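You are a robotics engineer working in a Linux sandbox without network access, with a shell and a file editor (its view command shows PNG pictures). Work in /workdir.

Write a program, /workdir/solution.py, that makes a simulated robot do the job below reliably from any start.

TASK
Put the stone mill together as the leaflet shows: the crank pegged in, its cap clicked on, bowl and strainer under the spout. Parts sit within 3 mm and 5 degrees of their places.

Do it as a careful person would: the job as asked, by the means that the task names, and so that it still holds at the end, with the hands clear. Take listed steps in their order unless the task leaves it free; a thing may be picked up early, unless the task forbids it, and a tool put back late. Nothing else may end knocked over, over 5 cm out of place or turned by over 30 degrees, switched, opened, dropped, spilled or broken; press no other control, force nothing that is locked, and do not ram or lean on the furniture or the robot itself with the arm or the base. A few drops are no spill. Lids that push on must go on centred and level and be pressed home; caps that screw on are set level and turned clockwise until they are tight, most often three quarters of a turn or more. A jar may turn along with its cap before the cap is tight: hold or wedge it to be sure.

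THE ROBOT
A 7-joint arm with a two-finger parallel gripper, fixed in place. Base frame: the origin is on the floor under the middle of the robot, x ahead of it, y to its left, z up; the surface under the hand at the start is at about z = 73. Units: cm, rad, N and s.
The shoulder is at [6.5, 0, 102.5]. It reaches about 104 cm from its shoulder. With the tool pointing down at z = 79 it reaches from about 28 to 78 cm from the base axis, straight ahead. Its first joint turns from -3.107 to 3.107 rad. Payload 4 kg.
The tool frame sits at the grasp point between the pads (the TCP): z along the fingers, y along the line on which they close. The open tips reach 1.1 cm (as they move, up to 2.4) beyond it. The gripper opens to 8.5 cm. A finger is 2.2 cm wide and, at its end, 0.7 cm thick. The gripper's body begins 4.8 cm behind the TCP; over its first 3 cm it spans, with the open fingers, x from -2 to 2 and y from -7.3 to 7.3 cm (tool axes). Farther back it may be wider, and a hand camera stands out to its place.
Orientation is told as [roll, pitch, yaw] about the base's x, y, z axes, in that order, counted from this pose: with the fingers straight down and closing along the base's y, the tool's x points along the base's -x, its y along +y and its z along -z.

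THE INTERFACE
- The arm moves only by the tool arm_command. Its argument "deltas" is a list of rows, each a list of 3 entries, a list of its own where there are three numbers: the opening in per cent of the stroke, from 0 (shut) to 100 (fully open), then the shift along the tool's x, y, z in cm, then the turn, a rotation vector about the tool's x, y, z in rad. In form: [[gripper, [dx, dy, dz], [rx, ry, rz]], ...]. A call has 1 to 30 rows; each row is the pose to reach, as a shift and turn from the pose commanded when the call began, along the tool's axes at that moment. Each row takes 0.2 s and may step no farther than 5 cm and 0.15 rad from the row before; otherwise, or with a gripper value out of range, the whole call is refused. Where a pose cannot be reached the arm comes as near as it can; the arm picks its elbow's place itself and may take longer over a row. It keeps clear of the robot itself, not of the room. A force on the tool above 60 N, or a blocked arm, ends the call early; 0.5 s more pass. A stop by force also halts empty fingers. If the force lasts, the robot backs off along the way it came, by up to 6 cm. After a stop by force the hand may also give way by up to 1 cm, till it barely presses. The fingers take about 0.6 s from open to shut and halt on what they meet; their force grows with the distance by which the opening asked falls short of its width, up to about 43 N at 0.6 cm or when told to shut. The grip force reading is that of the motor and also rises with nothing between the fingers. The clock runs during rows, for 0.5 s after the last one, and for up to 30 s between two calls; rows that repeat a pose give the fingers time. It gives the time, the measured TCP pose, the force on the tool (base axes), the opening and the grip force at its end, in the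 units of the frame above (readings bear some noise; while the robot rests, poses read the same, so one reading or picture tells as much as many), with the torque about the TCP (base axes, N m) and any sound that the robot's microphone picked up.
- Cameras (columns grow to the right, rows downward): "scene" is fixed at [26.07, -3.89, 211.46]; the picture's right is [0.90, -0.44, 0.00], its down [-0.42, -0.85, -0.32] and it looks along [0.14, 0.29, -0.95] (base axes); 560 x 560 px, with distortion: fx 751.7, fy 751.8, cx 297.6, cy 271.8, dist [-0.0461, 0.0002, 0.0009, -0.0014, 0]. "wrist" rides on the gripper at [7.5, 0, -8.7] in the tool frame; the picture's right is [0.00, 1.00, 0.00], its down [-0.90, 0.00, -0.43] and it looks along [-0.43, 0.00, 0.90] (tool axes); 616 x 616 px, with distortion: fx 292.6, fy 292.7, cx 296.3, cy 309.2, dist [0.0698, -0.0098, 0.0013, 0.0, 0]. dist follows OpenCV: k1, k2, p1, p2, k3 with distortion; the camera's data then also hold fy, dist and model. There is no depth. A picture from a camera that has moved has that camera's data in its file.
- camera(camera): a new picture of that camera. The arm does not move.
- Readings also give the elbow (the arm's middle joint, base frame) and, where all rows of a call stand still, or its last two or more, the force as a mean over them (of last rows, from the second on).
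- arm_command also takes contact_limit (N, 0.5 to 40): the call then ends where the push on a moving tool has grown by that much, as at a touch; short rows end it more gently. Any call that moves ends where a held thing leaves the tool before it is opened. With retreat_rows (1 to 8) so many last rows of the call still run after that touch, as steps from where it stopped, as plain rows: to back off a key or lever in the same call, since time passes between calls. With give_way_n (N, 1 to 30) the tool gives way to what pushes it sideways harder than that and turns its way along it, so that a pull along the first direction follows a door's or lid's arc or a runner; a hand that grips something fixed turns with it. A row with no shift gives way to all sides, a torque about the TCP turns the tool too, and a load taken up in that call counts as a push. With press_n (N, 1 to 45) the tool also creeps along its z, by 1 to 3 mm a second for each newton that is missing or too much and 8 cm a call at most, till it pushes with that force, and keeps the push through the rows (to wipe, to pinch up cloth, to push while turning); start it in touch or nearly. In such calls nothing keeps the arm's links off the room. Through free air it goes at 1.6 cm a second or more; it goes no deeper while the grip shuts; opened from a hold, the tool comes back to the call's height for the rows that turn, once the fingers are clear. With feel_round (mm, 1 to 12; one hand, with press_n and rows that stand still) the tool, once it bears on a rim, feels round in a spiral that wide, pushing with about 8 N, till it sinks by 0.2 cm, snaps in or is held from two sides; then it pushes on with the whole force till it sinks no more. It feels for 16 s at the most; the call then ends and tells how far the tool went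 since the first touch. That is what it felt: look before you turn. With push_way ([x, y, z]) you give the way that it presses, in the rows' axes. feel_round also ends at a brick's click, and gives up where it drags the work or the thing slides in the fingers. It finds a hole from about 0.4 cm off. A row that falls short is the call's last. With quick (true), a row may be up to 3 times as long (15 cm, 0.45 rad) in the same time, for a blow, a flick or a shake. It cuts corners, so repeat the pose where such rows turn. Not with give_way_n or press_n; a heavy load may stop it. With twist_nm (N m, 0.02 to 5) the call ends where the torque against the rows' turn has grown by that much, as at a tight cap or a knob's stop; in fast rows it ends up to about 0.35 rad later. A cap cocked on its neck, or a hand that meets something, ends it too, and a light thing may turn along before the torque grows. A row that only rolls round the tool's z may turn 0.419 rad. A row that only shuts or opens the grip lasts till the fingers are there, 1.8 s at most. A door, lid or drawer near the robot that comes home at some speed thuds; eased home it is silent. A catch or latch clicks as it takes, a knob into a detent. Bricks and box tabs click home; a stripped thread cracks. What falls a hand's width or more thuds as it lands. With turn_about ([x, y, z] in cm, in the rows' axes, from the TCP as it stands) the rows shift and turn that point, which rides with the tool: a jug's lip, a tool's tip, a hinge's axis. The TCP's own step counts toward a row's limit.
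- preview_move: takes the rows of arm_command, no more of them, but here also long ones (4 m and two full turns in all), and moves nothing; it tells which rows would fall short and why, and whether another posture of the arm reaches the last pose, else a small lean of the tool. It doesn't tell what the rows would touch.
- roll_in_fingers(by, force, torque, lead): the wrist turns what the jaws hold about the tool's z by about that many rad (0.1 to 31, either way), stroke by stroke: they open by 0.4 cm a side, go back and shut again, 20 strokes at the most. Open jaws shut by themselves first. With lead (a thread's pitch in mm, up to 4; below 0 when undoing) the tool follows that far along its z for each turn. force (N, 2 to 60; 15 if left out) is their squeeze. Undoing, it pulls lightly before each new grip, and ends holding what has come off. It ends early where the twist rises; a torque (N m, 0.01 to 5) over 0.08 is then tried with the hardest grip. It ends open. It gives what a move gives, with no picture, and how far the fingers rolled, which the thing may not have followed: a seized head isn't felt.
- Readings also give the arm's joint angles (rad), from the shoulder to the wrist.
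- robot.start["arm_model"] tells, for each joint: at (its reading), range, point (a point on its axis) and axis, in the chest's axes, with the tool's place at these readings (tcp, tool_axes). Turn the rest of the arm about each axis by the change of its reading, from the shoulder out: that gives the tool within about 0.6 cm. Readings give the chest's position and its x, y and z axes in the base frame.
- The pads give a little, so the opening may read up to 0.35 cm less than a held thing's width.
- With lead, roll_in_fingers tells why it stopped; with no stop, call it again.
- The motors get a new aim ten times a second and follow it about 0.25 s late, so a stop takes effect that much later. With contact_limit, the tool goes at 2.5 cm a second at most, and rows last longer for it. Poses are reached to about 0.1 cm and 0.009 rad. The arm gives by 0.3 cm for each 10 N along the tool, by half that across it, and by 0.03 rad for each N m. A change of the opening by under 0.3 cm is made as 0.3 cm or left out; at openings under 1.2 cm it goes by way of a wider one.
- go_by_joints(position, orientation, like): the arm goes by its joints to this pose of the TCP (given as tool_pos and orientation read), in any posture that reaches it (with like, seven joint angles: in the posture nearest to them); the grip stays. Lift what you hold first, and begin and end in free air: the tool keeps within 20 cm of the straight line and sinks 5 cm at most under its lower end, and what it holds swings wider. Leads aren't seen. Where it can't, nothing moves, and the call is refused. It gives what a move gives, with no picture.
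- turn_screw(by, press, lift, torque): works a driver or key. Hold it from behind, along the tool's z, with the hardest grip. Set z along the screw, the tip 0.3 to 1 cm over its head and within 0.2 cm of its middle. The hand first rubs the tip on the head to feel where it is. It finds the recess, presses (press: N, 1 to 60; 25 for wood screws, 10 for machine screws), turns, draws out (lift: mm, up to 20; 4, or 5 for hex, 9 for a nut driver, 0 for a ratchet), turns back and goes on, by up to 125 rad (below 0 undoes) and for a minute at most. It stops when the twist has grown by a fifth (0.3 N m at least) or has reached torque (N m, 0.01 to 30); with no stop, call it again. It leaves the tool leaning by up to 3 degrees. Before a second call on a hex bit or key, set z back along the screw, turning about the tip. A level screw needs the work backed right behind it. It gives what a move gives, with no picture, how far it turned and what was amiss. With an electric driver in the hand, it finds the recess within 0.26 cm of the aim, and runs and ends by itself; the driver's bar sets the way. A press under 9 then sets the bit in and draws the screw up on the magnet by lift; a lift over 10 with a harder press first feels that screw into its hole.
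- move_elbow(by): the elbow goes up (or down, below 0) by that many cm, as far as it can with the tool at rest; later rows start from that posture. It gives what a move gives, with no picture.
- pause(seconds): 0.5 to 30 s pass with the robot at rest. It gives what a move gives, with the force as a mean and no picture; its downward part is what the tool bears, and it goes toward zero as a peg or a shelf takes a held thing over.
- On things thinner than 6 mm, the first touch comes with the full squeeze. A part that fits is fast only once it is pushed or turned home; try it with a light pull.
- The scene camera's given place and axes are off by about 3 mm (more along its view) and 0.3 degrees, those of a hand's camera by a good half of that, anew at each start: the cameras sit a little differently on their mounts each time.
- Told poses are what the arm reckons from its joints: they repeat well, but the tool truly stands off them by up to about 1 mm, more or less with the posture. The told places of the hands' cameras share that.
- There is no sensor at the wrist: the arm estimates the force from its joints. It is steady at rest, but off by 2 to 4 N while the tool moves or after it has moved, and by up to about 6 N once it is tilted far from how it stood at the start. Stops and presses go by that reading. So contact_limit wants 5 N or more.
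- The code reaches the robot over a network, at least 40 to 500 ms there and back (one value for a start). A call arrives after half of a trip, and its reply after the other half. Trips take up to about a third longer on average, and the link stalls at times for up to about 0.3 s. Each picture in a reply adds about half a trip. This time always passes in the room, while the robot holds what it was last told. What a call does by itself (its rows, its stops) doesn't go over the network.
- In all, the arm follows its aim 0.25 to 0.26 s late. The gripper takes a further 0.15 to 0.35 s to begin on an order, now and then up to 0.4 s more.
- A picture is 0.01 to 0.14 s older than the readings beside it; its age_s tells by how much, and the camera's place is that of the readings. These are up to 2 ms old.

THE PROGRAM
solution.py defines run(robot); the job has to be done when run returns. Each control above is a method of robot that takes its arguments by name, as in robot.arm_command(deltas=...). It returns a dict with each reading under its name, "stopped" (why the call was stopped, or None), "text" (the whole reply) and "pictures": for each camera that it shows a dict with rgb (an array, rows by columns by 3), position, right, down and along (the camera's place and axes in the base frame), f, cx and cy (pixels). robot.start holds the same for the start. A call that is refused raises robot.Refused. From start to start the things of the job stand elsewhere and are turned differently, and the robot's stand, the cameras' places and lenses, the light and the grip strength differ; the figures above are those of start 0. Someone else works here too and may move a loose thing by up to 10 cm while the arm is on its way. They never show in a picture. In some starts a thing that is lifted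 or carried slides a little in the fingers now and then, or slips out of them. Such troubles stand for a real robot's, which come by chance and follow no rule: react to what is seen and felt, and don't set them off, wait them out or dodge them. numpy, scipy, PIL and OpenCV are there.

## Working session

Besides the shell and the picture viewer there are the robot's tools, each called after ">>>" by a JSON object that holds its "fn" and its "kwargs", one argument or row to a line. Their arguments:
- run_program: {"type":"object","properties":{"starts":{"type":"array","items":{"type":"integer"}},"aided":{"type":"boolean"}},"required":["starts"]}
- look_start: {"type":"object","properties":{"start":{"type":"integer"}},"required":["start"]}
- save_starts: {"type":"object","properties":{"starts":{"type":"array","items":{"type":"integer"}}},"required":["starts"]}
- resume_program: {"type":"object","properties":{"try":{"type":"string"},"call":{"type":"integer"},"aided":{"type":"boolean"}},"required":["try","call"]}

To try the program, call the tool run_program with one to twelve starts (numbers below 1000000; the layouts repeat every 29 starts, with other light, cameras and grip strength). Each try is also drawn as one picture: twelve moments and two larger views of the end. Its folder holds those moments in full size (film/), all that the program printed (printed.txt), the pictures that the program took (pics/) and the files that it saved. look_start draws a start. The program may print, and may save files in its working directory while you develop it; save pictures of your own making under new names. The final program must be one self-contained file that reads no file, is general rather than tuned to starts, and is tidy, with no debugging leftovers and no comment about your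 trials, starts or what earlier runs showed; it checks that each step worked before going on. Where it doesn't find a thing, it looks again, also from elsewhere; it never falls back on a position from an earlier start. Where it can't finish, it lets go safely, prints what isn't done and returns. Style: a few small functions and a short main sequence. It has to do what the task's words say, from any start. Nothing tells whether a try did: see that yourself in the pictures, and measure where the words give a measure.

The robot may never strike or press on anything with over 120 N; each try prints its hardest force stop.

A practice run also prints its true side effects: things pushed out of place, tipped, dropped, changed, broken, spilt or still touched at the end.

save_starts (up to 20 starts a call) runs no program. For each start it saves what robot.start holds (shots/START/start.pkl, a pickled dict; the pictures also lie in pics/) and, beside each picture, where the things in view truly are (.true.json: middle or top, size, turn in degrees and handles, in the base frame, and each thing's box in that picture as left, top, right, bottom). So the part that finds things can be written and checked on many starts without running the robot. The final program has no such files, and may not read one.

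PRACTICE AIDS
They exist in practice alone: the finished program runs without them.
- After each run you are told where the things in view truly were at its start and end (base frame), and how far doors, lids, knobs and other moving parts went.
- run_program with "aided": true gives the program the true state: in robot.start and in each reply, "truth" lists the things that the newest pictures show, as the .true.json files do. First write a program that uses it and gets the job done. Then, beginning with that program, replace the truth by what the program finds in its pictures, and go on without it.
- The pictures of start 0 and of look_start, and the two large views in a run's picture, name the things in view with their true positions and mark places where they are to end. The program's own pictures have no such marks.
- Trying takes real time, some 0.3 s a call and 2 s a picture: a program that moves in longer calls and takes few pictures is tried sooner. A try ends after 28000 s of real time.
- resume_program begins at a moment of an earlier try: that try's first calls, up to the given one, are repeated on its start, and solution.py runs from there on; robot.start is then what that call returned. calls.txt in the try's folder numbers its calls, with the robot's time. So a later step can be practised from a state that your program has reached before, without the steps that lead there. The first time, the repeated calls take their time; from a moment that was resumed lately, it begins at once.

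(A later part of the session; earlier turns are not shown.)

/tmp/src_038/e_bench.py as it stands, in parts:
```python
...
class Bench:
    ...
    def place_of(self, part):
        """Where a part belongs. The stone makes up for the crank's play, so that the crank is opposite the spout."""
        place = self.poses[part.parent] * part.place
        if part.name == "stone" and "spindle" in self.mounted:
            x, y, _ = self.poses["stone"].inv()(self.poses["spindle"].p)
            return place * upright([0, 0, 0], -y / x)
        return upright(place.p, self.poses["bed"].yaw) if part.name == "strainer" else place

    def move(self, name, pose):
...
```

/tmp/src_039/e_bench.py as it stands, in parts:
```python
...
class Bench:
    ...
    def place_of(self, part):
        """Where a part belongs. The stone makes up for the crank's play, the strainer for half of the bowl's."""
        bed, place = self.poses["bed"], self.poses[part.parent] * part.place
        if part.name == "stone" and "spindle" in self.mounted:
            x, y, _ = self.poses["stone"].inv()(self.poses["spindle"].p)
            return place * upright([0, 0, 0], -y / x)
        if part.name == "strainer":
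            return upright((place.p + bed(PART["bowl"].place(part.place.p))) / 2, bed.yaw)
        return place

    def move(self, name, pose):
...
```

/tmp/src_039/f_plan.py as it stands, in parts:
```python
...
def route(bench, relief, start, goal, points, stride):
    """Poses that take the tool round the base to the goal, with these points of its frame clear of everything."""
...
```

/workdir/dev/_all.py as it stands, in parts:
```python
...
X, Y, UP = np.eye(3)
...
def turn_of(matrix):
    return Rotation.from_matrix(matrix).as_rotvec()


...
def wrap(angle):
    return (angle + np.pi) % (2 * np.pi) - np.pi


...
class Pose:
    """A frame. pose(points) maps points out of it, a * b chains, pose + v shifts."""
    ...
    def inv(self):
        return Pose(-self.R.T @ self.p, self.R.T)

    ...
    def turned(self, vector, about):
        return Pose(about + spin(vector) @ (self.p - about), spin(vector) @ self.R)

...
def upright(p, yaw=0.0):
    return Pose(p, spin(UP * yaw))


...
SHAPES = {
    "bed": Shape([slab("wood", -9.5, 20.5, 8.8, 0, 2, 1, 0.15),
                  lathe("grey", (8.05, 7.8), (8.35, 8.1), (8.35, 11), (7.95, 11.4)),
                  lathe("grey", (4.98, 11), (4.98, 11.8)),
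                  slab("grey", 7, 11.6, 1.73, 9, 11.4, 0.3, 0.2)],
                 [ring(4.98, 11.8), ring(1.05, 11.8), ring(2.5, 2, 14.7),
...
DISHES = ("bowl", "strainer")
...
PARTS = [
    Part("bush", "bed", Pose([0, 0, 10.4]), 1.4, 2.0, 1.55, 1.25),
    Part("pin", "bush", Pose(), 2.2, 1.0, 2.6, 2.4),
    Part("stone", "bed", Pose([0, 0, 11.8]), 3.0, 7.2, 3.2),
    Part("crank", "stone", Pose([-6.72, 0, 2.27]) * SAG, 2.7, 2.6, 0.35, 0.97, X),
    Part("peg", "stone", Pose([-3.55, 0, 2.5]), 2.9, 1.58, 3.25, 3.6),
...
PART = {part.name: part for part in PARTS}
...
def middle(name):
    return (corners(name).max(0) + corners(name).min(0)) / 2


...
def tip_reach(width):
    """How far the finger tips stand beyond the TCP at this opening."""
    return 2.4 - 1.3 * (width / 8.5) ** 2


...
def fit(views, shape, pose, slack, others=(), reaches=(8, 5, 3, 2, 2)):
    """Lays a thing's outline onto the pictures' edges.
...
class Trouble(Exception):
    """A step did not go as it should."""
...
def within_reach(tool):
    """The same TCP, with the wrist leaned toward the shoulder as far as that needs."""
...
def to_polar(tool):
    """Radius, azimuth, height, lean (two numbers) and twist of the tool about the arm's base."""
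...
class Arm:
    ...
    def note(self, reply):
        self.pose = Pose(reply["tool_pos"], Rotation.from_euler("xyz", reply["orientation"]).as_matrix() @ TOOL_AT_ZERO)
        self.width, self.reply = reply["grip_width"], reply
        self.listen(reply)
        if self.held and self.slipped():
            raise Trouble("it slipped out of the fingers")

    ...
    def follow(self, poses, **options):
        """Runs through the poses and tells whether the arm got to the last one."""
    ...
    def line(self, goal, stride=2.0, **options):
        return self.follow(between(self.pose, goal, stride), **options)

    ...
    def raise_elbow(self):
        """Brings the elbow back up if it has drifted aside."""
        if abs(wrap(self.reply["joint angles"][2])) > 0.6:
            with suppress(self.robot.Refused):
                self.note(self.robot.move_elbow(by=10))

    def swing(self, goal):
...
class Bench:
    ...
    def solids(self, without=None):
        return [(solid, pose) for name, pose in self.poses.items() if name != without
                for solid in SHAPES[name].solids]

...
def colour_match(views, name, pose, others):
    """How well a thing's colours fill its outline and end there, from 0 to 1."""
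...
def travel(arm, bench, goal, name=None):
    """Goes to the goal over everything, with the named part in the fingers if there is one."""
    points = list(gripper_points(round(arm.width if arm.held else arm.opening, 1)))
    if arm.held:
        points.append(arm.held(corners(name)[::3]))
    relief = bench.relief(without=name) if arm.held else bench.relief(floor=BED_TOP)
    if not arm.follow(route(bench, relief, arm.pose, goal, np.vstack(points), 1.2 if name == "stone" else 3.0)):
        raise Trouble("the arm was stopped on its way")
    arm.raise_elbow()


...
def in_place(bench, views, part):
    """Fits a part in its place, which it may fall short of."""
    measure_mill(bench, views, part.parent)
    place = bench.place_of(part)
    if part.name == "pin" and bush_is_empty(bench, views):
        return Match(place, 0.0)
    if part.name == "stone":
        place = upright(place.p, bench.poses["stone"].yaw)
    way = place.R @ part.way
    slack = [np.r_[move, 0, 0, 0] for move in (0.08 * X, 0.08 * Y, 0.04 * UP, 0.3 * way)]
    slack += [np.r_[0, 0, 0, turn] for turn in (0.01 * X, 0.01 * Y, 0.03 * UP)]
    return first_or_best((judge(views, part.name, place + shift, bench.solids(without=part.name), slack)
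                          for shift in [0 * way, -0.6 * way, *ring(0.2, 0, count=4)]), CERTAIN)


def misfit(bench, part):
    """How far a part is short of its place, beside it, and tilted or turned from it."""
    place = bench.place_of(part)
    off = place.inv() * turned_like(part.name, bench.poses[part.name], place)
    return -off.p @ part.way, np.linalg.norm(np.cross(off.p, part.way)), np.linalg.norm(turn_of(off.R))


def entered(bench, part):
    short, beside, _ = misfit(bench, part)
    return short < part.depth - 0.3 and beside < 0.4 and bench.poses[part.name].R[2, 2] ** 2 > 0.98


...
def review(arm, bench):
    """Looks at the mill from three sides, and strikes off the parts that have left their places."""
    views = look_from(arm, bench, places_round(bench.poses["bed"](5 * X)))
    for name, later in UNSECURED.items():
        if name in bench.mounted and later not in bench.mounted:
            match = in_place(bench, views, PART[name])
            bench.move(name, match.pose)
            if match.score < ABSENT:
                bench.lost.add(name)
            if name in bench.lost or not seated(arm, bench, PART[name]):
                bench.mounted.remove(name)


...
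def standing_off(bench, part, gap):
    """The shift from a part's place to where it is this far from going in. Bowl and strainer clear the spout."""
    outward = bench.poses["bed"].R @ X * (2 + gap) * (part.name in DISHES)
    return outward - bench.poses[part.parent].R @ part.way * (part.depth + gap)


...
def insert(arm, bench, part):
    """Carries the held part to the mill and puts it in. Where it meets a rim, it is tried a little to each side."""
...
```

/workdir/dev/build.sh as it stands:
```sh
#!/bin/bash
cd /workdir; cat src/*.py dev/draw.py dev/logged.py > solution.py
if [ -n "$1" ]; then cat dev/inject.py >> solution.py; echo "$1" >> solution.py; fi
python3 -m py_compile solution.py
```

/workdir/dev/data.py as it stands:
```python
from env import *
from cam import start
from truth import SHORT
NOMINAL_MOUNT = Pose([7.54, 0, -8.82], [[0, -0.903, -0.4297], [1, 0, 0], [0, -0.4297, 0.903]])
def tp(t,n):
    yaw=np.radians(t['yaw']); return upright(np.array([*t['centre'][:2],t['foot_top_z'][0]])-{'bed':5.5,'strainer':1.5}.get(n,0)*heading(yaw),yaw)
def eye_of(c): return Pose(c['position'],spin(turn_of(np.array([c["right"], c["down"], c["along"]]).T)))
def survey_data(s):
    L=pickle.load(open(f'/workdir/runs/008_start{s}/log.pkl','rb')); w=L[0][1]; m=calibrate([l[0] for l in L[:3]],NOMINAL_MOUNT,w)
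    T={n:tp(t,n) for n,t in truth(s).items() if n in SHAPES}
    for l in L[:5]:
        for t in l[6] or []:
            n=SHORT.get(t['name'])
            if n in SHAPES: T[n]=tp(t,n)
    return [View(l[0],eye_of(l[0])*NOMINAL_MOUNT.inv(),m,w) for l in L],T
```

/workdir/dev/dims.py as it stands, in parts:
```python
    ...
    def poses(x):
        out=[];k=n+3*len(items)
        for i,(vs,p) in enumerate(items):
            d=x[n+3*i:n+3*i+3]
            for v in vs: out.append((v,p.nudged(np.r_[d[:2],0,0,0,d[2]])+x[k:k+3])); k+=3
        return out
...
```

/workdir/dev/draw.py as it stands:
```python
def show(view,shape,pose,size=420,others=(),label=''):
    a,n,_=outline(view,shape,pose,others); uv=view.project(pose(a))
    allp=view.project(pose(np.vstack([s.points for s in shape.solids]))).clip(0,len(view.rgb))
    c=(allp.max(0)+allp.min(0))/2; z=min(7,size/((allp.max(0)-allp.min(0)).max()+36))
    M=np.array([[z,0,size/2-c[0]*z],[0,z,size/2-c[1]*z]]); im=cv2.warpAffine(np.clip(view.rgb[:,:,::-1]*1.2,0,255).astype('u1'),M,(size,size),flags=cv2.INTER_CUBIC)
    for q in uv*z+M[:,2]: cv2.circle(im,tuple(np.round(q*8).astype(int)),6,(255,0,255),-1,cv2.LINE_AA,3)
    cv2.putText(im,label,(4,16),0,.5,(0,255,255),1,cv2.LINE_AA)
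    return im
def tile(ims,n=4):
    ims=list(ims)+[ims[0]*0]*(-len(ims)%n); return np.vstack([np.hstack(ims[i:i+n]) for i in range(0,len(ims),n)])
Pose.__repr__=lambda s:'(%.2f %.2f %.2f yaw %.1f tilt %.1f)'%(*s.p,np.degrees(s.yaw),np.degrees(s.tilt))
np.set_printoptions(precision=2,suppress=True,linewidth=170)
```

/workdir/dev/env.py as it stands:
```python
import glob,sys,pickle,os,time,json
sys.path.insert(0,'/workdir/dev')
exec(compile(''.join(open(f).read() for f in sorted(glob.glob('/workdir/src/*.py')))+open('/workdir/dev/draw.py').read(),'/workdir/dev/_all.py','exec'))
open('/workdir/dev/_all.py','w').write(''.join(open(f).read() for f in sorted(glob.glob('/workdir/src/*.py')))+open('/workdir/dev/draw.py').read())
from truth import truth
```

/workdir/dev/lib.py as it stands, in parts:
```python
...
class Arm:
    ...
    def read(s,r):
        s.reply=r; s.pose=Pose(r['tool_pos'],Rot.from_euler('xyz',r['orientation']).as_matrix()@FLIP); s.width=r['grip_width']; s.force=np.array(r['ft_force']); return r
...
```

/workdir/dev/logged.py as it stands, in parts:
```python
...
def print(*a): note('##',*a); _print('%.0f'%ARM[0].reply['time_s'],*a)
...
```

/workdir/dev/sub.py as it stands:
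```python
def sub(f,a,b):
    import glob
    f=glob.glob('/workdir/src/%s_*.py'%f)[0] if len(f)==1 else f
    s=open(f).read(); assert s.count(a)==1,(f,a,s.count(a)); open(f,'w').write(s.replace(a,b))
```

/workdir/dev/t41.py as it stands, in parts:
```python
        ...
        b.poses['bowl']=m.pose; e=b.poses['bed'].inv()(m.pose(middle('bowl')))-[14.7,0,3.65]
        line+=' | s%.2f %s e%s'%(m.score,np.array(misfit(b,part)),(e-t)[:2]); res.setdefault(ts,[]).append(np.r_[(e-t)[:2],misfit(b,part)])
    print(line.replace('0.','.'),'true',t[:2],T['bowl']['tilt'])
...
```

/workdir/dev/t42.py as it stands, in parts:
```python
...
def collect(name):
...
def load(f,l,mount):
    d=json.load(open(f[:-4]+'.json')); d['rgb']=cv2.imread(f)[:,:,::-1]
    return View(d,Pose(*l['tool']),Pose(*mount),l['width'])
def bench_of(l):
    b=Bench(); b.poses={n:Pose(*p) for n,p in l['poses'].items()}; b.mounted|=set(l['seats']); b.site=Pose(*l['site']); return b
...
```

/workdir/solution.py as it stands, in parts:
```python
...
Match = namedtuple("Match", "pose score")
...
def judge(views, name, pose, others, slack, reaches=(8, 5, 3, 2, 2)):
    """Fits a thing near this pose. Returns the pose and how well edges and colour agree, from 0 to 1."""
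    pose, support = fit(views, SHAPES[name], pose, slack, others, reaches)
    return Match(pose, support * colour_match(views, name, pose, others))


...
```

```bash
cd /workdir && cat dev/snap.py; cat dev/t42.py; cat dev/t40.py | head -40; nproc
```

```text
from data import *
def snap(run,t=None):
    """(bench, views up to time t, last look record)"""
    D=pickle.load(open(f'/workdir/runs/{run}/looks.pkl','rb')); files=sorted(glob.glob(f'/workdir/runs/{run}/pics/*_wrist.png'),key=lambda f:int(os.path.basename(f).split('_')[0]))[1:]
    L=[(l,f) for l,f in zip(D['looks'],files) if t is None or l['t']<=t+.6]
    b=Bench(); b.table=Pose(*D['table']); b.half_length=D['half']; b.azimuth=D['azimuth']; b.ground=D['ground'].astype('f4'); l=L[-1][0]
    b.poses={n:Pose(*p) for n,p in l['poses'].items()}; b.mounted|=set(l.get('seats',())); b.site=Pose(*l['site']) if 'site' in l else b.poses.get('bed')
    def view(k):
        l,f=L[k]; d=json.load(open(f[:-4]+'.json')); d['rgb']=cv2.imread(f)[:,:,::-1]
        return View(d,Pose(*l['tool']),Pose(*D['mount']),l['width'])
    return b,view,l
"""collects the looks with a given part held, of all aided runs"""
from snap import *
def collect(name):
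    out={}
    for d in sorted(glob.glob('/workdir/runs/0[34]*_start*')):
        run=os.path.basename(d)
        if not os.path.exists(d+'/looks.pkl'): continue
        D=pickle.load(open(d+'/looks.pkl','rb')); L=D['looks']
        if not L or 'seats' not in L[0] or not L[-1]['true'] or 'site' not in L[0] or L[0]['t']>30: continue
        files=sorted(glob.glob(d+'/pics/*_wrist.png'),key=lambda f:int(os.path.basename(f).split('_')[0]))[1:]
        if len(files)!=len(L): continue
        rows=[]
        for k,l in enumerate(L[:-1]):
            todo=[p.name for p in PARTS if p.name not in l['seats']]
            if todo and todo[0]==name and l['held'] and not(name=='hopper' and l['width']<3): rows.append((files[k],l,L[k+1],bool(L[k-1]['held'])))
        if rows: out[run]=(D['mount'],rows)
    return out
def load(f,l,mount):
    d=json.load(open(f[:-4]+'.json')); d['rgb']=cv2.imread(f)[:,:,::-1]
    return View(d,Pose(*l['tool']),Pose(*mount),l['width'])
def bench_of(l):
    b=Bench(); b.poses={n:Pose(*p) for n,p in l['poses'].items()}; b.mounted|=set(l['seats']); b.site=Pose(*l['site']); return b
if __name__=='__main__':
    data=collect('pin')
    for run,(mount,rows) in data.items():
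        line=run[-3:]
        for f,l,nx,was in rows[:8]:
            tool=Pose(*l['tool'])
            if not was: h0=Pose(*l['held']); line+=' ||'
            line+=' %s t%d'%((tool.inv()(l['true']['pin']['centre'])-h0(middle('pin')))[::2],l['true']['pin']['tilt'])
        print(line.replace('0.','.'))
from snap import *
import types
data=pickle.load(open('/tmp/bowl_data.pkl','rb'))
body=SHAPES['bowl'].solids
V={'old':Shape(body),'rim':Shape(body,[ring(4.03,4.2)]),'floor':Shape(body,[ring(2.02,.95)],pit(3.9,4.2)),'both':Shape(body,[ring(4.03,4.2),ring(2.02,.95)],pit(3.9,4.2))}
import env
res={k:[] for k in V}
for run,(mount,rows) in data.items():
    views=[View(d,Pose(*l['tool']),Pose(*mount),l['width']) for d,l,_ in rows]; line=run[-3:]
    for key,shape in V.items():
        SHAPES['bowl']=shape
        l=rows[1][1]; b=Bench(); b.poses={n:Pose(*p) for n,p in l['poses'].items()}; b.mounted|=set(l['seats']); b.site=Pose(*l['site'])
        arm=types.SimpleNamespace(held=Pose(*l['held']))
        for v,(d,l,nx) in list(zip(views,rows))[2:-2]:
            measure_held(arm,b,v,PART['bowl']); measure_mill(b,[v],'bed')
        T=l['true']; e=b.poses['bowl'](middle('bowl'))-T['bowl']['centre']; seat=[14.7,0,2]; tb=tp(T['bed'],'bed'); s=b.poses['bed'](seat)-tb(seat)
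        res[key].append(np.r_[(e-s)@tb.R,e@tb.R]); line+=' %s %s'%(key,(e-s)@tb.R)
    print(line.replace('0.','.'),'seat',s@tb.R)
for k,r in res.items(): r=np.array(r); print(k,'mean',r.mean(0),'sd',r.std(0),'max xy %.2f'%np.linalg.norm(r[:,:2],axis=1).max())
2
```

```bash
cd /workdir && python3 - <<'E'
import sys; sys.path.insert(0,'dev')
from sub import sub
sub('e','''        """Where a part belongs. The stone makes up for the crank's play, the strainer for half of the bowl's."""
        bed, place = self.poses["bed"], self.poses[part.parent] * part.place
''','''        """Where a part belongs. The stone makes up for the crank's play; the strainer points the way the bed does."""
        place = self.poses[part.parent] * part.place
''')
sub('e','''        if part.name == "strainer":
            return upright((place.p + bed(PART["bowl"].place(part.place.p))) / 2, bed.yaw)
        return place
''','''        return upright(place.p, self.poses["bed"].yaw) if part.name == "strainer" else place
''')
sub('g','''    way = place.R @ part.way
    slack = [np.r_[move, 0, 0, 0] for move in (0.08 * X, 0.08 * Y, 0.04 * UP, 0.3 * way)]
    slack += [np.r_[0, 0, 0, turn] for turn in (0.01 * X, 0.01 * Y, 0.03 * UP)]
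''','''    way, tilt = place.R @ part.way, 0.04 if part.name in DISHES else 0.01
    slack = [np.r_[move, 0, 0, 0] for move in (0.08 * X, 0.08 * Y, 0.04 * UP, 0.3 * way)]
    slack += [np.r_[0, 0, 0, turn] for turn in (tilt * X, tilt * Y, 0.03 * UP)]
''')
sub('g','''        if name in bench.mounted and later not in bench.mounted:
''','''        secured = later in bench.mounted or later and later not in bench.lost and entered(bench, PART[later])
        if name in bench.mounted and not secured:
''')
sub('g','''    if not arm.follow(route(bench, relief, arm.pose, goal, np.vstack(points), 1.2 if name == "stone" else 3.0)):
        raise Trouble("the arm was stopped on its way")
    arm.raise_elbow()
''','''    for leg in legs(route(bench, relief, arm.pose, goal, np.vstack(points), 1.2 if name == "stone" else 3.0)):
        if not arm.follow(leg):
            raise Trouble("the arm was stopped on its way")
        arm.raise_elbow()
''')
sub('d','''        """Brings the elbow back up if it has drifted aside."""
        if abs(wrap(self.reply["joint angles"][2])) > 0.6:
            with suppress(self.robot.Refused):
                self.note(self.robot.move_elbow(by=10))
''','''        """Brings the elbow back up if it has drifted aside, as it does while the hand swings or turns."""
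        if abs(wrap(self.reply["joint angles"][2])) > 0.42:
            with suppress(self.robot.Refused):
                self.note(self.robot.move_elbow(by=20))
''')
s=open('src/f_plan.py').read()
s=s.rstrip('\n')+'''


def legs(poses):
    """Cuts a way into stretches on each of which the hand swings and turns but little."""
    angles = np.unwrap([to_polar(pose)[[1, 3, 4, 5]] for pose in poses], axis=0)
    stages = np.r_[0, abs(np.diff(angles, axis=0)).sum(1).cumsum()] // 0.7
    return [[pose for pose, stage in zip(poses, stages) if stage == number] for number in np.unique(stages)]


'''
open('src/f_plan.py','w').write(s)
E
tail -c 300 src/e_bench.py | cat -A | tail -4; tail -c 100 src/f_plan.py | cat -A | tail -4; tail -c 100 /tmp/src_039/f_plan.py | cat -A | tail -4
```

```text
            bench.lost.add(name)$
            bench.alarms[name] += 1$
$
$
[[pose for pose, stage in zip(poses, stages) if stage == number] for number in np.unique(stages)]$
$
$
 return [within_reach(pose) for pair in zip(poses, poses[1:]) for pose in between(*pair, stride)]$
$
$
```

```bash
cd /workdir && cat > dev/t44.py <<'E'
from t42 import *
name=sys.argv[1]; part=PART[name]; res=[]
for d in sorted(glob.glob('/workdir/runs/0[34]*_start*')):
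    run=os.path.basename(d)
    if not os.path.exists(d+'/looks.pkl'): continue
    D=pickle.load(open(d+'/looks.pkl','rb')); L=D['looks']
    if not L or 'seats' not in L[0] or not L[-1]['true'] or 'site' not in L[0] or L[0]['t']>30: continue
    files=sorted(glob.glob(d+'/pics/*_wrist.png'),key=lambda f:int(os.path.basename(f).split('_')[0]))[1:]
    if len(files)!=len(L): continue
    for k,l in enumerate(L):
        todo=[p.name for p in PARTS if p.name not in l['seats']]
        if todo and todo[0]==name and not l['held'] and L[k-1]['held'] and np.linalg.norm(l['poses'][name][0]-Pose(*l['poses']['bed'])([14.7,0,2]))<3:
            b=bench_of(l); line=run[-3:]; T=l['true']; tb=tp(T['bed'],'bed')
            sets=[[k]]+([[k+1,k+2,k+3]] if name=='strainer' and k+3<len(L) else [])
            for s in sets:
                m=in_place(b,[load(files[i],L[i],D['mount']) for i in s],part); b.poses[name]=m.pose
                line+=' | s%.2f %s'%(m.score,np.array(misfit(b,part)).round(3)); res.append(misfit(b,part))
            c=tb.inv()(T['bowl']['centre'])-[14.7,0,3.65]
            if name=='strainer': line+=' str %s'%(tb.inv()(tp(T[name],name).p)-[14.7,0,3.75])
            print((line+' bowl %s tilt %d %d'%(c,T['bowl']['tilt'],T[name]['tilt'])).replace('0.','.'),flush=True)
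r=np.array(res); print(r.mean(0),r.std(0),r.max(0))
E
cd dev; (python3 t44.py bowl > /tmp/o_bowl.txt 2>&1 &); python3 t44.py strainer > /tmp/o_str.txt 2>&1; sleep 5; cat /tmp/o_bowl.txt /tmp/o_str.txt
```

```text
t55 | s.92 [-.07  .18  .01] bowl [ .06  .21 -.05] tilt 0 0
t56 | s.85 [-.03  .23  .01] bowl [ .28  .12 -.05] tilt 0 0
t57 | s.84 [.07 .07 .01] bowl [-.13 -.03 -.05] tilt 0 0
t59 | s.82 [.03 .15 .01] bowl [ .06 -.   -.05] tilt 0 0
t60 | s.76 [.06 .11 .01] bowl [-.2   .16 -.05] tilt 0 0
t61 | s.81 [.06 .16 .01] bowl [-.22  .07 -.05] tilt 0 0
t63 | s.84 [.03 .13 .  ] bowl [ .21  .12 -.05] tilt 0 0
t67 | s.80 [.06 .17 .01] bowl [ .    .1  -.05] tilt 0 0
t69 | s.85 [.01 .16 .  ] bowl [-.21  .07 -.05] tilt 0 0
t70 | s.89 [.01 .11 .01] bowl [-.   -.04 -.05] tilt 0 0
t95 | s.90 [.   .01 .01] bowl [-.1   .   -.05] tilt 0 0
t97 | s.83 [.03 .22 .01] bowl [ .14 -.23 -.05] tilt 0 0
t71 | s.86 [.03 .11 .01] bowl [-.12 -.07 -.05] tilt 0 0
t72 | s.90 [-.01  .11  .01] bowl [ .01  .24 -.05] tilt 0 0
t74 | s.82 [.03 .08 .01] bowl [-.16 -.02 -.05] tilt 0 0
t75 | s.83 [-.01  .09  .  ] bowl [-.04 -.14 -.05] tilt 0 0
t79 | s.82 [-.07  .17  .  ] bowl [-.1   .1  -.05] tilt 0 0
t80 | s.82 [-.02  .2   .  ] bowl [-.07  .18 -.05] tilt 0 0
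t81 | s.82 [.04 .1  .01] bowl [-.21 -.02 -.05] tilt 0 0
t82 | s.93 [-.01  .01  .  ] bowl [ .04  .04 -.05] tilt 0 0
t83 | s.93 [.07 .21 .01] bowl [-.26 -.08 -.05] tilt 0 0
t84 | s.88 [.09 .11 .01] bowl [ .13 -.14 -.05] tilt 0 0
t85 | s.92 [.01 .06 .  ] bowl [-.01 -.02 -.05] tilt 0 0
t86 | s.86 [.02 .1  .01] bowl [-.07 -.12 -.05] tilt 0 0
t87 | s.86 [-.1   .25  .01] bowl [ .23  .02 -.05] tilt 0 0
t91 | s.85 [-.02  .17  .01] bowl [-.01  .16 -.05] tilt 0 0
t93 | s.86 [-.02  .09  .  ] bowl [-.15 -.16 -.05] tilt 0 0
t94 | s.87 [-.03  .1   .  ] bowl [ .15 -.16 -.05] tilt 0 0
112 | s.75 [-.01  .14  .01] bowl [-.07  .14 -.05] tilt 0 0
113 | s.88 [.03 .01 .  ] bowl [ .06  .07 -.05] tilt 0 0
114 | s.84 [.01 .05 .01] bowl [-.08  .05 -.05] tilt 0 0
115 | s.79 [.01 .04 .  ] bowl [-.07 -.12 -.05] tilt 0 0
116 | s.91 [-.04  .06  .01] bowl [ .02 -.06 -.05] tilt 0 0
117 | s.85 [-.01  .1   .  ] bowl [ .   -.08 -.05] tilt 0 0
118 | s.78 [.04 .12 .01] bowl [-.1   .16 -.05] tilt 0 0
119 | s.86 [-.01  .21  .  ] bowl [ .2   .07 -.05] tilt 0 0
120 | s.77 [-.04  .05  .01] bowl [-.01  .02 -.05] tilt 0 0
121 | s.88 [-.1   .09  .01] bowl [ .06  .11 -.05] tilt 0 0
122 | s.90 [.03 .04 .  ] bowl [-.15 -.02 -.05] tilt 0 0
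123 | s.68 [-.04  .38  .07] bowl [ .19 -.07  .15] tilt 6 6
[0.   0.12 0.01] [0.04 0.07 0.01] [0.09 0.38 0.07]
t55 | s.98 [.1  .09 .01] | s.87 [-.01  .1   .01] str [.19 .28 .05] bowl [ .06  .21 -.05] tilt 0 0
t56 | s.89 [.08 .06 .01] | s.90 [.03 .09 .01] str [.26 .14 .05] bowl [ .28  .12 -.05] tilt 0 0
t57 | s.96 [.1  .06 .01] | s.88 [-.11  .14  .02] str [-.13 -.11  .05] bowl [-.13 -.03 -.05] tilt 0 0
t59 | s.88 [.13 .07 .02] | s.85 [-.05  .15  .03] str [.12 .05 .05] bowl [ .06 -.   -.05] tilt 0 0
t60 | s.87 [.1  .07 .  ] | s.86 [-.02  .04  .01] str [-.3   .08  .05] bowl [-.2   .16 -.05] tilt 0 0
t61 | s.82 [.1  .12 .04] | s.85 [.01 .11 .03] str [-.31  .07  .05] bowl [-.22  .07 -.05] tilt 0 0
t67 | s.84 [.13 .07 .02] | s.85 [-.04  .15  .02] str [.06 .19 .05] bowl [ .    .1  -.05] tilt 0 0
t69 | s.98 [.09 .23 .01] | s.86 [-.09  .18  .01] str [-.27  .07  .05] bowl [-.21  .07 -.05] tilt 0 0
t70 | s.95 [.02 .09 .01] | s.89 [.01 .12 .01] str [-.02 -.16  .05] bowl [-.01 -.18 -.05] tilt 0 0
t95 | s.94 [.07 .05 .01] | s.92 [-.02  .05  .01] str [.   .   .05] bowl [ .    .   -.05] tilt 0 0
t97 | s.82 [.1  .04 .01] | s.83 [.03 .09 .02] str [ .14 -.28  .05] bowl [ .14 -.23 -.05] tilt 0 0
t71 | s.90 [.06 .03 .01] | s.90 [-.03  .05  .01] str [-.06 -.11  .05] bowl [-.12 -.07 -.05] tilt 0 0
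t72 | s.89 [.08 .16 .01] | s.89 [-.07  .11  .01] str [-.15  .24  .05] bowl [-.13  .25 -.05] tilt 0 0
t74 | s.87 [.09 .12 .01] | s.86 [-.02  .07  .01] str [-.16 -.06  .05] bowl [-.16 -.02 -.05] tilt 0 0
t75 | s.88 [.1  .06 .01] | s.88 [.05 .05 .01] str [-.12 -.08  .05] bowl [-.12 -.08 -.05] tilt 0 0
t79 | s.86 [.08 .06 .01] | s.89 [.06 .06 .01] str [-.04  .22  .05] bowl [-.1   .1  -.05] tilt 0 0
t80 | s.92 [.06 .05 .01] | s.86 [-.01  .03  .01] str [-.01  .26  .05] bowl [-.07  .18 -.05] tilt 0 0
t81 | s.93 [.11 .05 .01] | s.91 [.01 .03 .02] str [-.15 -.08  .05] bowl [-.21 -.02 -.05] tilt 0 0
t82 | s1.00 [.04 .08 .  ] | s.91 [-.07  .07  .01] str [-.08  .18  .05] bowl [-.02  .12 -.05] tilt 0 0
t83 | s.78 [-.04  .04  .06] | s.90 [-.15  .14  .02] str [-.2  -.12  .05] bowl [-.26 -.08 -.05] tilt 0 0
t84 | s.96 [.05 .09 .01] | s.92 [-.03  .09  .01] str [ .26 -.07  .05] bowl [ .2  -.07 -.05] tilt 0 0
t85 | s.94 [.05 .02 .01] | s.92 [-.08  .01  .01] str [ .05 -.05  .05] bowl [-.01 -.02 -.05] tilt 0 0
t86 | s.90 [.08 .07 .01] | s.88 [.01 .03 .01] str [-.13 -.11  .05] bowl [-.07 -.12 -.05] tilt 0 0
t87 | s.91 [.06 .04 .  ] | s.88 [.01 .03 .01] str [ .29 -.01  .05] bowl [ .23  .02 -.05] tilt 0 0
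t91 | s.97 [.1  .08 .01] | s.90 [.01 .08 .01] str [.05 .21 .05] bowl [-.01  .16 -.05] tilt 0 0
t93 | s.89 [.03 .1  .01] | s.90 [-.03  .08  .01] str [-.1  -.19  .05] bowl [-.15 -.16 -.05] tilt 0 0
t94 | s.81 [-.02  .11  .06] | s.89 [.03 .07 .01] str [ .26 -.08  .05] bowl [ .19 -.07 -.05] tilt 0 0
112 | s.88 [.1  .04 .01] | s.87 [.02 .05 .02] str [-.    .11  .05] bowl [-.07  .14 -.05] tilt 0 0
113 | s.98 [.03 .04 .02] | s.95 [-.07  .01  .01] str [ .05 -.    .05] bowl [ .06  .07 -.05] tilt 0 0
114 | s.89 [.08 .06 .01] | s.87 [.01 .05 .02] str [-.09  .1   .05] bowl [-.08  .05 -.05] tilt 0 0
115 | s.91 [.08 .24 .01] | s.81 [-.14  .37  .04] str [-.21 -.14  .05] bowl [-.21 -.09 -.05] tilt 0 0
116 | s.85 [.04 .04 .03] | s.92 [-.04  .02  .02] str [ .01 -.    .05] bowl [ .02 -.06 -.05] tilt 0 0
117 | s.97 [.11 .11 .01] | s.87 [-.03  .06  .02] str [-.   -.11  .05] bowl [ .   -.08 -.05] tilt 0 0
118 | s.85 [.09 .06 .02] | s.83 [.02 .06 .01] str [-.    .16  .05] bowl [-.1   .16 -.05] tilt 0 0
119 | s.86 [.08 .06 .01] | s.88 [.04 .05 .01] str [.12 .07 .05] bowl [ .2   .07 -.05] tilt 0 0
120 | s.86 [.09 .02 .02] | s.89 [.01 .03 .02] str [.05 .05 .05] bowl [-.01  .02 -.05] tilt 0 0
121 | s1.00 [.05 .03 .  ] | s.97 [-.09  .02  .01] str [.05 .09 .05] bowl [ .06  .11 -.05] tilt 0 0
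122 | s.95 [.05 .02 .01] | s.89 [-.01  .02  .01] str [-.16  .03  .05] bowl [-.15 -.02 -.05] tilt 0 0
123 | s.88 [.05 .07 .01] | s.92 [-.05  .07  .01] str [-.15 -.19  .05] bowl [-.12 -.25 -.05] tilt 0 0
[0.02 0.08 0.01] [0.06 0.06 0.01] [0.13 0.37 0.06]
```

```bash
cd /workdir && python3 - <<'E'
import sys; sys.path.insert(0,'dev')
from sub import sub
sub('g','''    short, beside, angle = misfit(bench, part)
    return short < (0.18 if part.name == "crank" else 0.28) and beside < 0.3 and angle < 0.075
''','''    return np.less(misfit(bench, part), LIMITS.get(part.name, (0.28, 0.3, 0.075))).all()
''')
sub('g','''        "bush": [0.07, 0.07, 0.03, 0, 0, 0], "bowl": [0.15, 0.15, 0.03, 0, 0, 0]}
''','''        "bush": [0.07, 0.07, 0.03, 0, 0, 0], "bowl": [0.15, 0.15, 0.03, 0, 0, 0]}

# The misfit up to which a part counts as seated, where it is not the usual one.
LIMITS = {"crank": (0.18, 0.3, 0.075), "bowl": (0.2, 0.3, 0.04), "strainer": (0.2, 0.4, 0.075)}
''')
sub('g','''def insert(arm, bench, part):
''','''def draw_back(arm, bench, part, goal):
    """Draws the held part away from its place, in which it is with the tool at the goal."""
    way = bench.poses[part.parent].R @ part.way
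    arm.line(goal + way * -(part.depth + 0.4), 0.5)
    arm.line(goal + standing_off(bench, part, 0.5 if part.name in DISHES else 1.4), 0.5)


def insert(arm, bench, part):
''')
sub('g','''        arm.line(goal + way * -(part.depth + 1.4), 0.5)
    raise''','''        draw_back(arm, bench, part, goal)
    raise''')
sub('g','''    else:
        arm.line(within_reach(arm.pose + UP * 2.5), 0.6)
''','''    else:
        if part.name in DISHES and misfit(bench, part)[1] < 3:
            draw_back(arm, bench, part, arm.pose + UP * -misfit(bench, part)[0].clip(0, part.depth))
        arm.line(within_reach(arm.pose + UP * 2.5), 0.6)
''')
E
cat > dev/t45.py <<'E'
from t42 import *
name=sys.argv[1]; part=PART[name]; data=collect(name); out={}
for run,(mount,rows) in data.items():
    for f,l,nx,was in rows[:7]:
        if not was: h0=Pose(*l['held']); continue
        view=load(f,l,mount); b=bench_of(l); tool=view.tool
        pads = tool(UP * (tip_reach(part.width) - 1)); x, y, z = tool.R.T; R=[]
        for along,across,turn in ((0,0,0),(0.5, 0, 0), (1, 0, 0), (-0.5, 0, 0), (0, 0.5, 0), (0, -0.5, 0),(0, 0, 0.15), (0, 0, -0.15), (0.3, 0, 0.3), (0.3, 0, -0.3)):
            pose = (tool * h0).turned(turn * y, pads) + (along*z+across*x)
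            slack = [np.r_[move, 0, 0, 0] for move in (0.15 * x, 0.05 * y, 0.15 * z)]
            slack += [np.r_[np.cross(axis, pose.p - pads), axis] for axis in (0.01 * x, 0.04 * y, 0.01 * z)]
            others=b.solids(without=name); p,s=fit([view],SHAPES[name],pose,slack,others); c=colour_match([view],name,p,others)
            R.append((s,c,*(tool.inv()(p(middle(name)))-h0(middle(name)))[::2],turn_of(tool.R.T@p.R@h0.R.T)[1]))
        true=(tool.inv()(l['true'][name]['centre'])-h0(middle(name)))[::2]
        out[(run,l['t'],f)]=(np.array(R),true,l['true'][name]['tilt'])
pickle.dump(out,open(f'/tmp/held_{name}.pkl','wb'))
for (run,t,f),(R,true,tilt) in out.items():
    k=(R[:,0]*R[:,1]).argmax(); j=R[:,0].argmax()
    if R[0,0]*R[0,1]<.6: print(('%s %d nominal %s | best %s | edge %s true %s %d'%(run[-3:],t,R[0],R[k],R[j],true,tilt)).replace('0.','.'))
print(len(out))
E
cd dev; time python3 t45.py pin
```

```text
t72 335 nominal [ .6   1.   -.08 -.05  .01] | best [ .8   1.   -.33  .16 -.  ] | edge [ .8   1.   -.33  .16 -.  ] true [-.23  .08] 0
t77 150 nominal [.9  .61 .05 .05 .01] | best [.9  .61 .05 .05 .01] | edge [.9  .61 .05 .05 .01] true [.34 .01] 1
112 123 nominal [ .87  .28 -.09 -.01 -.01] | best [ .58  1.   -.16  .99 -.03] | edge [ .87  .28 -.09 -.01 -.01] true [-.01 -.06] 0
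112 127 nominal [ .86  .36 -.07 -.03  .  ] | best [.57 1.   .09 .91 .05] | edge [ .86  .36 -.07 -.03  .  ] true [-.04 -.07] 2
112 137 nominal [ .89  .34 -.07 -.02 -.  ] | best [ .74  .83  .09 -.5   .03] | edge [ .89  .34 -.07 -.02 -.  ] true [-.1  -.12] 6
112 141 nominal [ .91  .33 -.08 -.02  .  ] | best [ .71  1.   -.06  .95  .  ] | edge [ .92  .31 -.22  .19  .02] true [-.12 -.05] 5
112 143 nominal [ .94  .39 -.07 -.02  .  ] | best [ .66  1.   -.13  .97 -.02] | edge [ .94  .39 -.07 -.02  .  ] true [-.04 -.09] 6
112 145 nominal [ .91  .4  -.06 -.02  .  ] | best [ .77  1.   -.19  .98 -.05] | edge [.92 .38 .04 .02 .08] true [-.04 -.11] 7
123 123 nominal [ .28  1.   -.08 -.07  .  ] | best [ .47  1.   -.38  .1   .  ] | edge [ .47  1.   -.38  .1   .  ] true [-.17 -.04] 1
130
real	1m55.047s
user	1m54.343s
sys	0m0.683s
```

```bash
cd /workdir && python3 - <<'E'
import sys; sys.path.insert(0,'dev')
from sub import sub
sub('g','''    """Measures how the part sits in the fingers, where it may have slid."""
    pads = view.tool(UP * (tip_reach(part.width) - 1))
''','''    """Measures how the part sits in the fingers, where it may have slid. The shiny pin is told by its edges alone."""
    pads, others = view.tool(UP * (tip_reach(part.width) - 1)), bench.solids(without=part.name)
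''')
sub('g','''        return judge([view], part.name, pose, bench.solids(without=part.name), slack)

    match = attempt''','''        if part.name == "pin":
            return Match(*fit([view], SHAPES["pin"], pose, slack, others))
        return judge([view], part.name, pose, others, slack)

    match = attempt''')
E
python3 - <<'E'
import pickle,numpy as np
o=pickle.load(open('/tmp/held_pin.pkl','rb')); print(np.sort([R[0,0] for R,_,_ in o.values()]).round(2)[:30])
E
dev/build.sh; echo "LIMIT=1900" >> solution.py
```

```text
[0.28 0.6  0.6  0.62 0.66 0.66 0.71 0.75 0.75 0.76 0.76 0.76 0.78 0.78
 0.79 0.79 0.79 0.8  0.81 0.81 0.81 0.81 0.81 0.81 0.82 0.82 0.82 0.82
 0.83 0.83]
```

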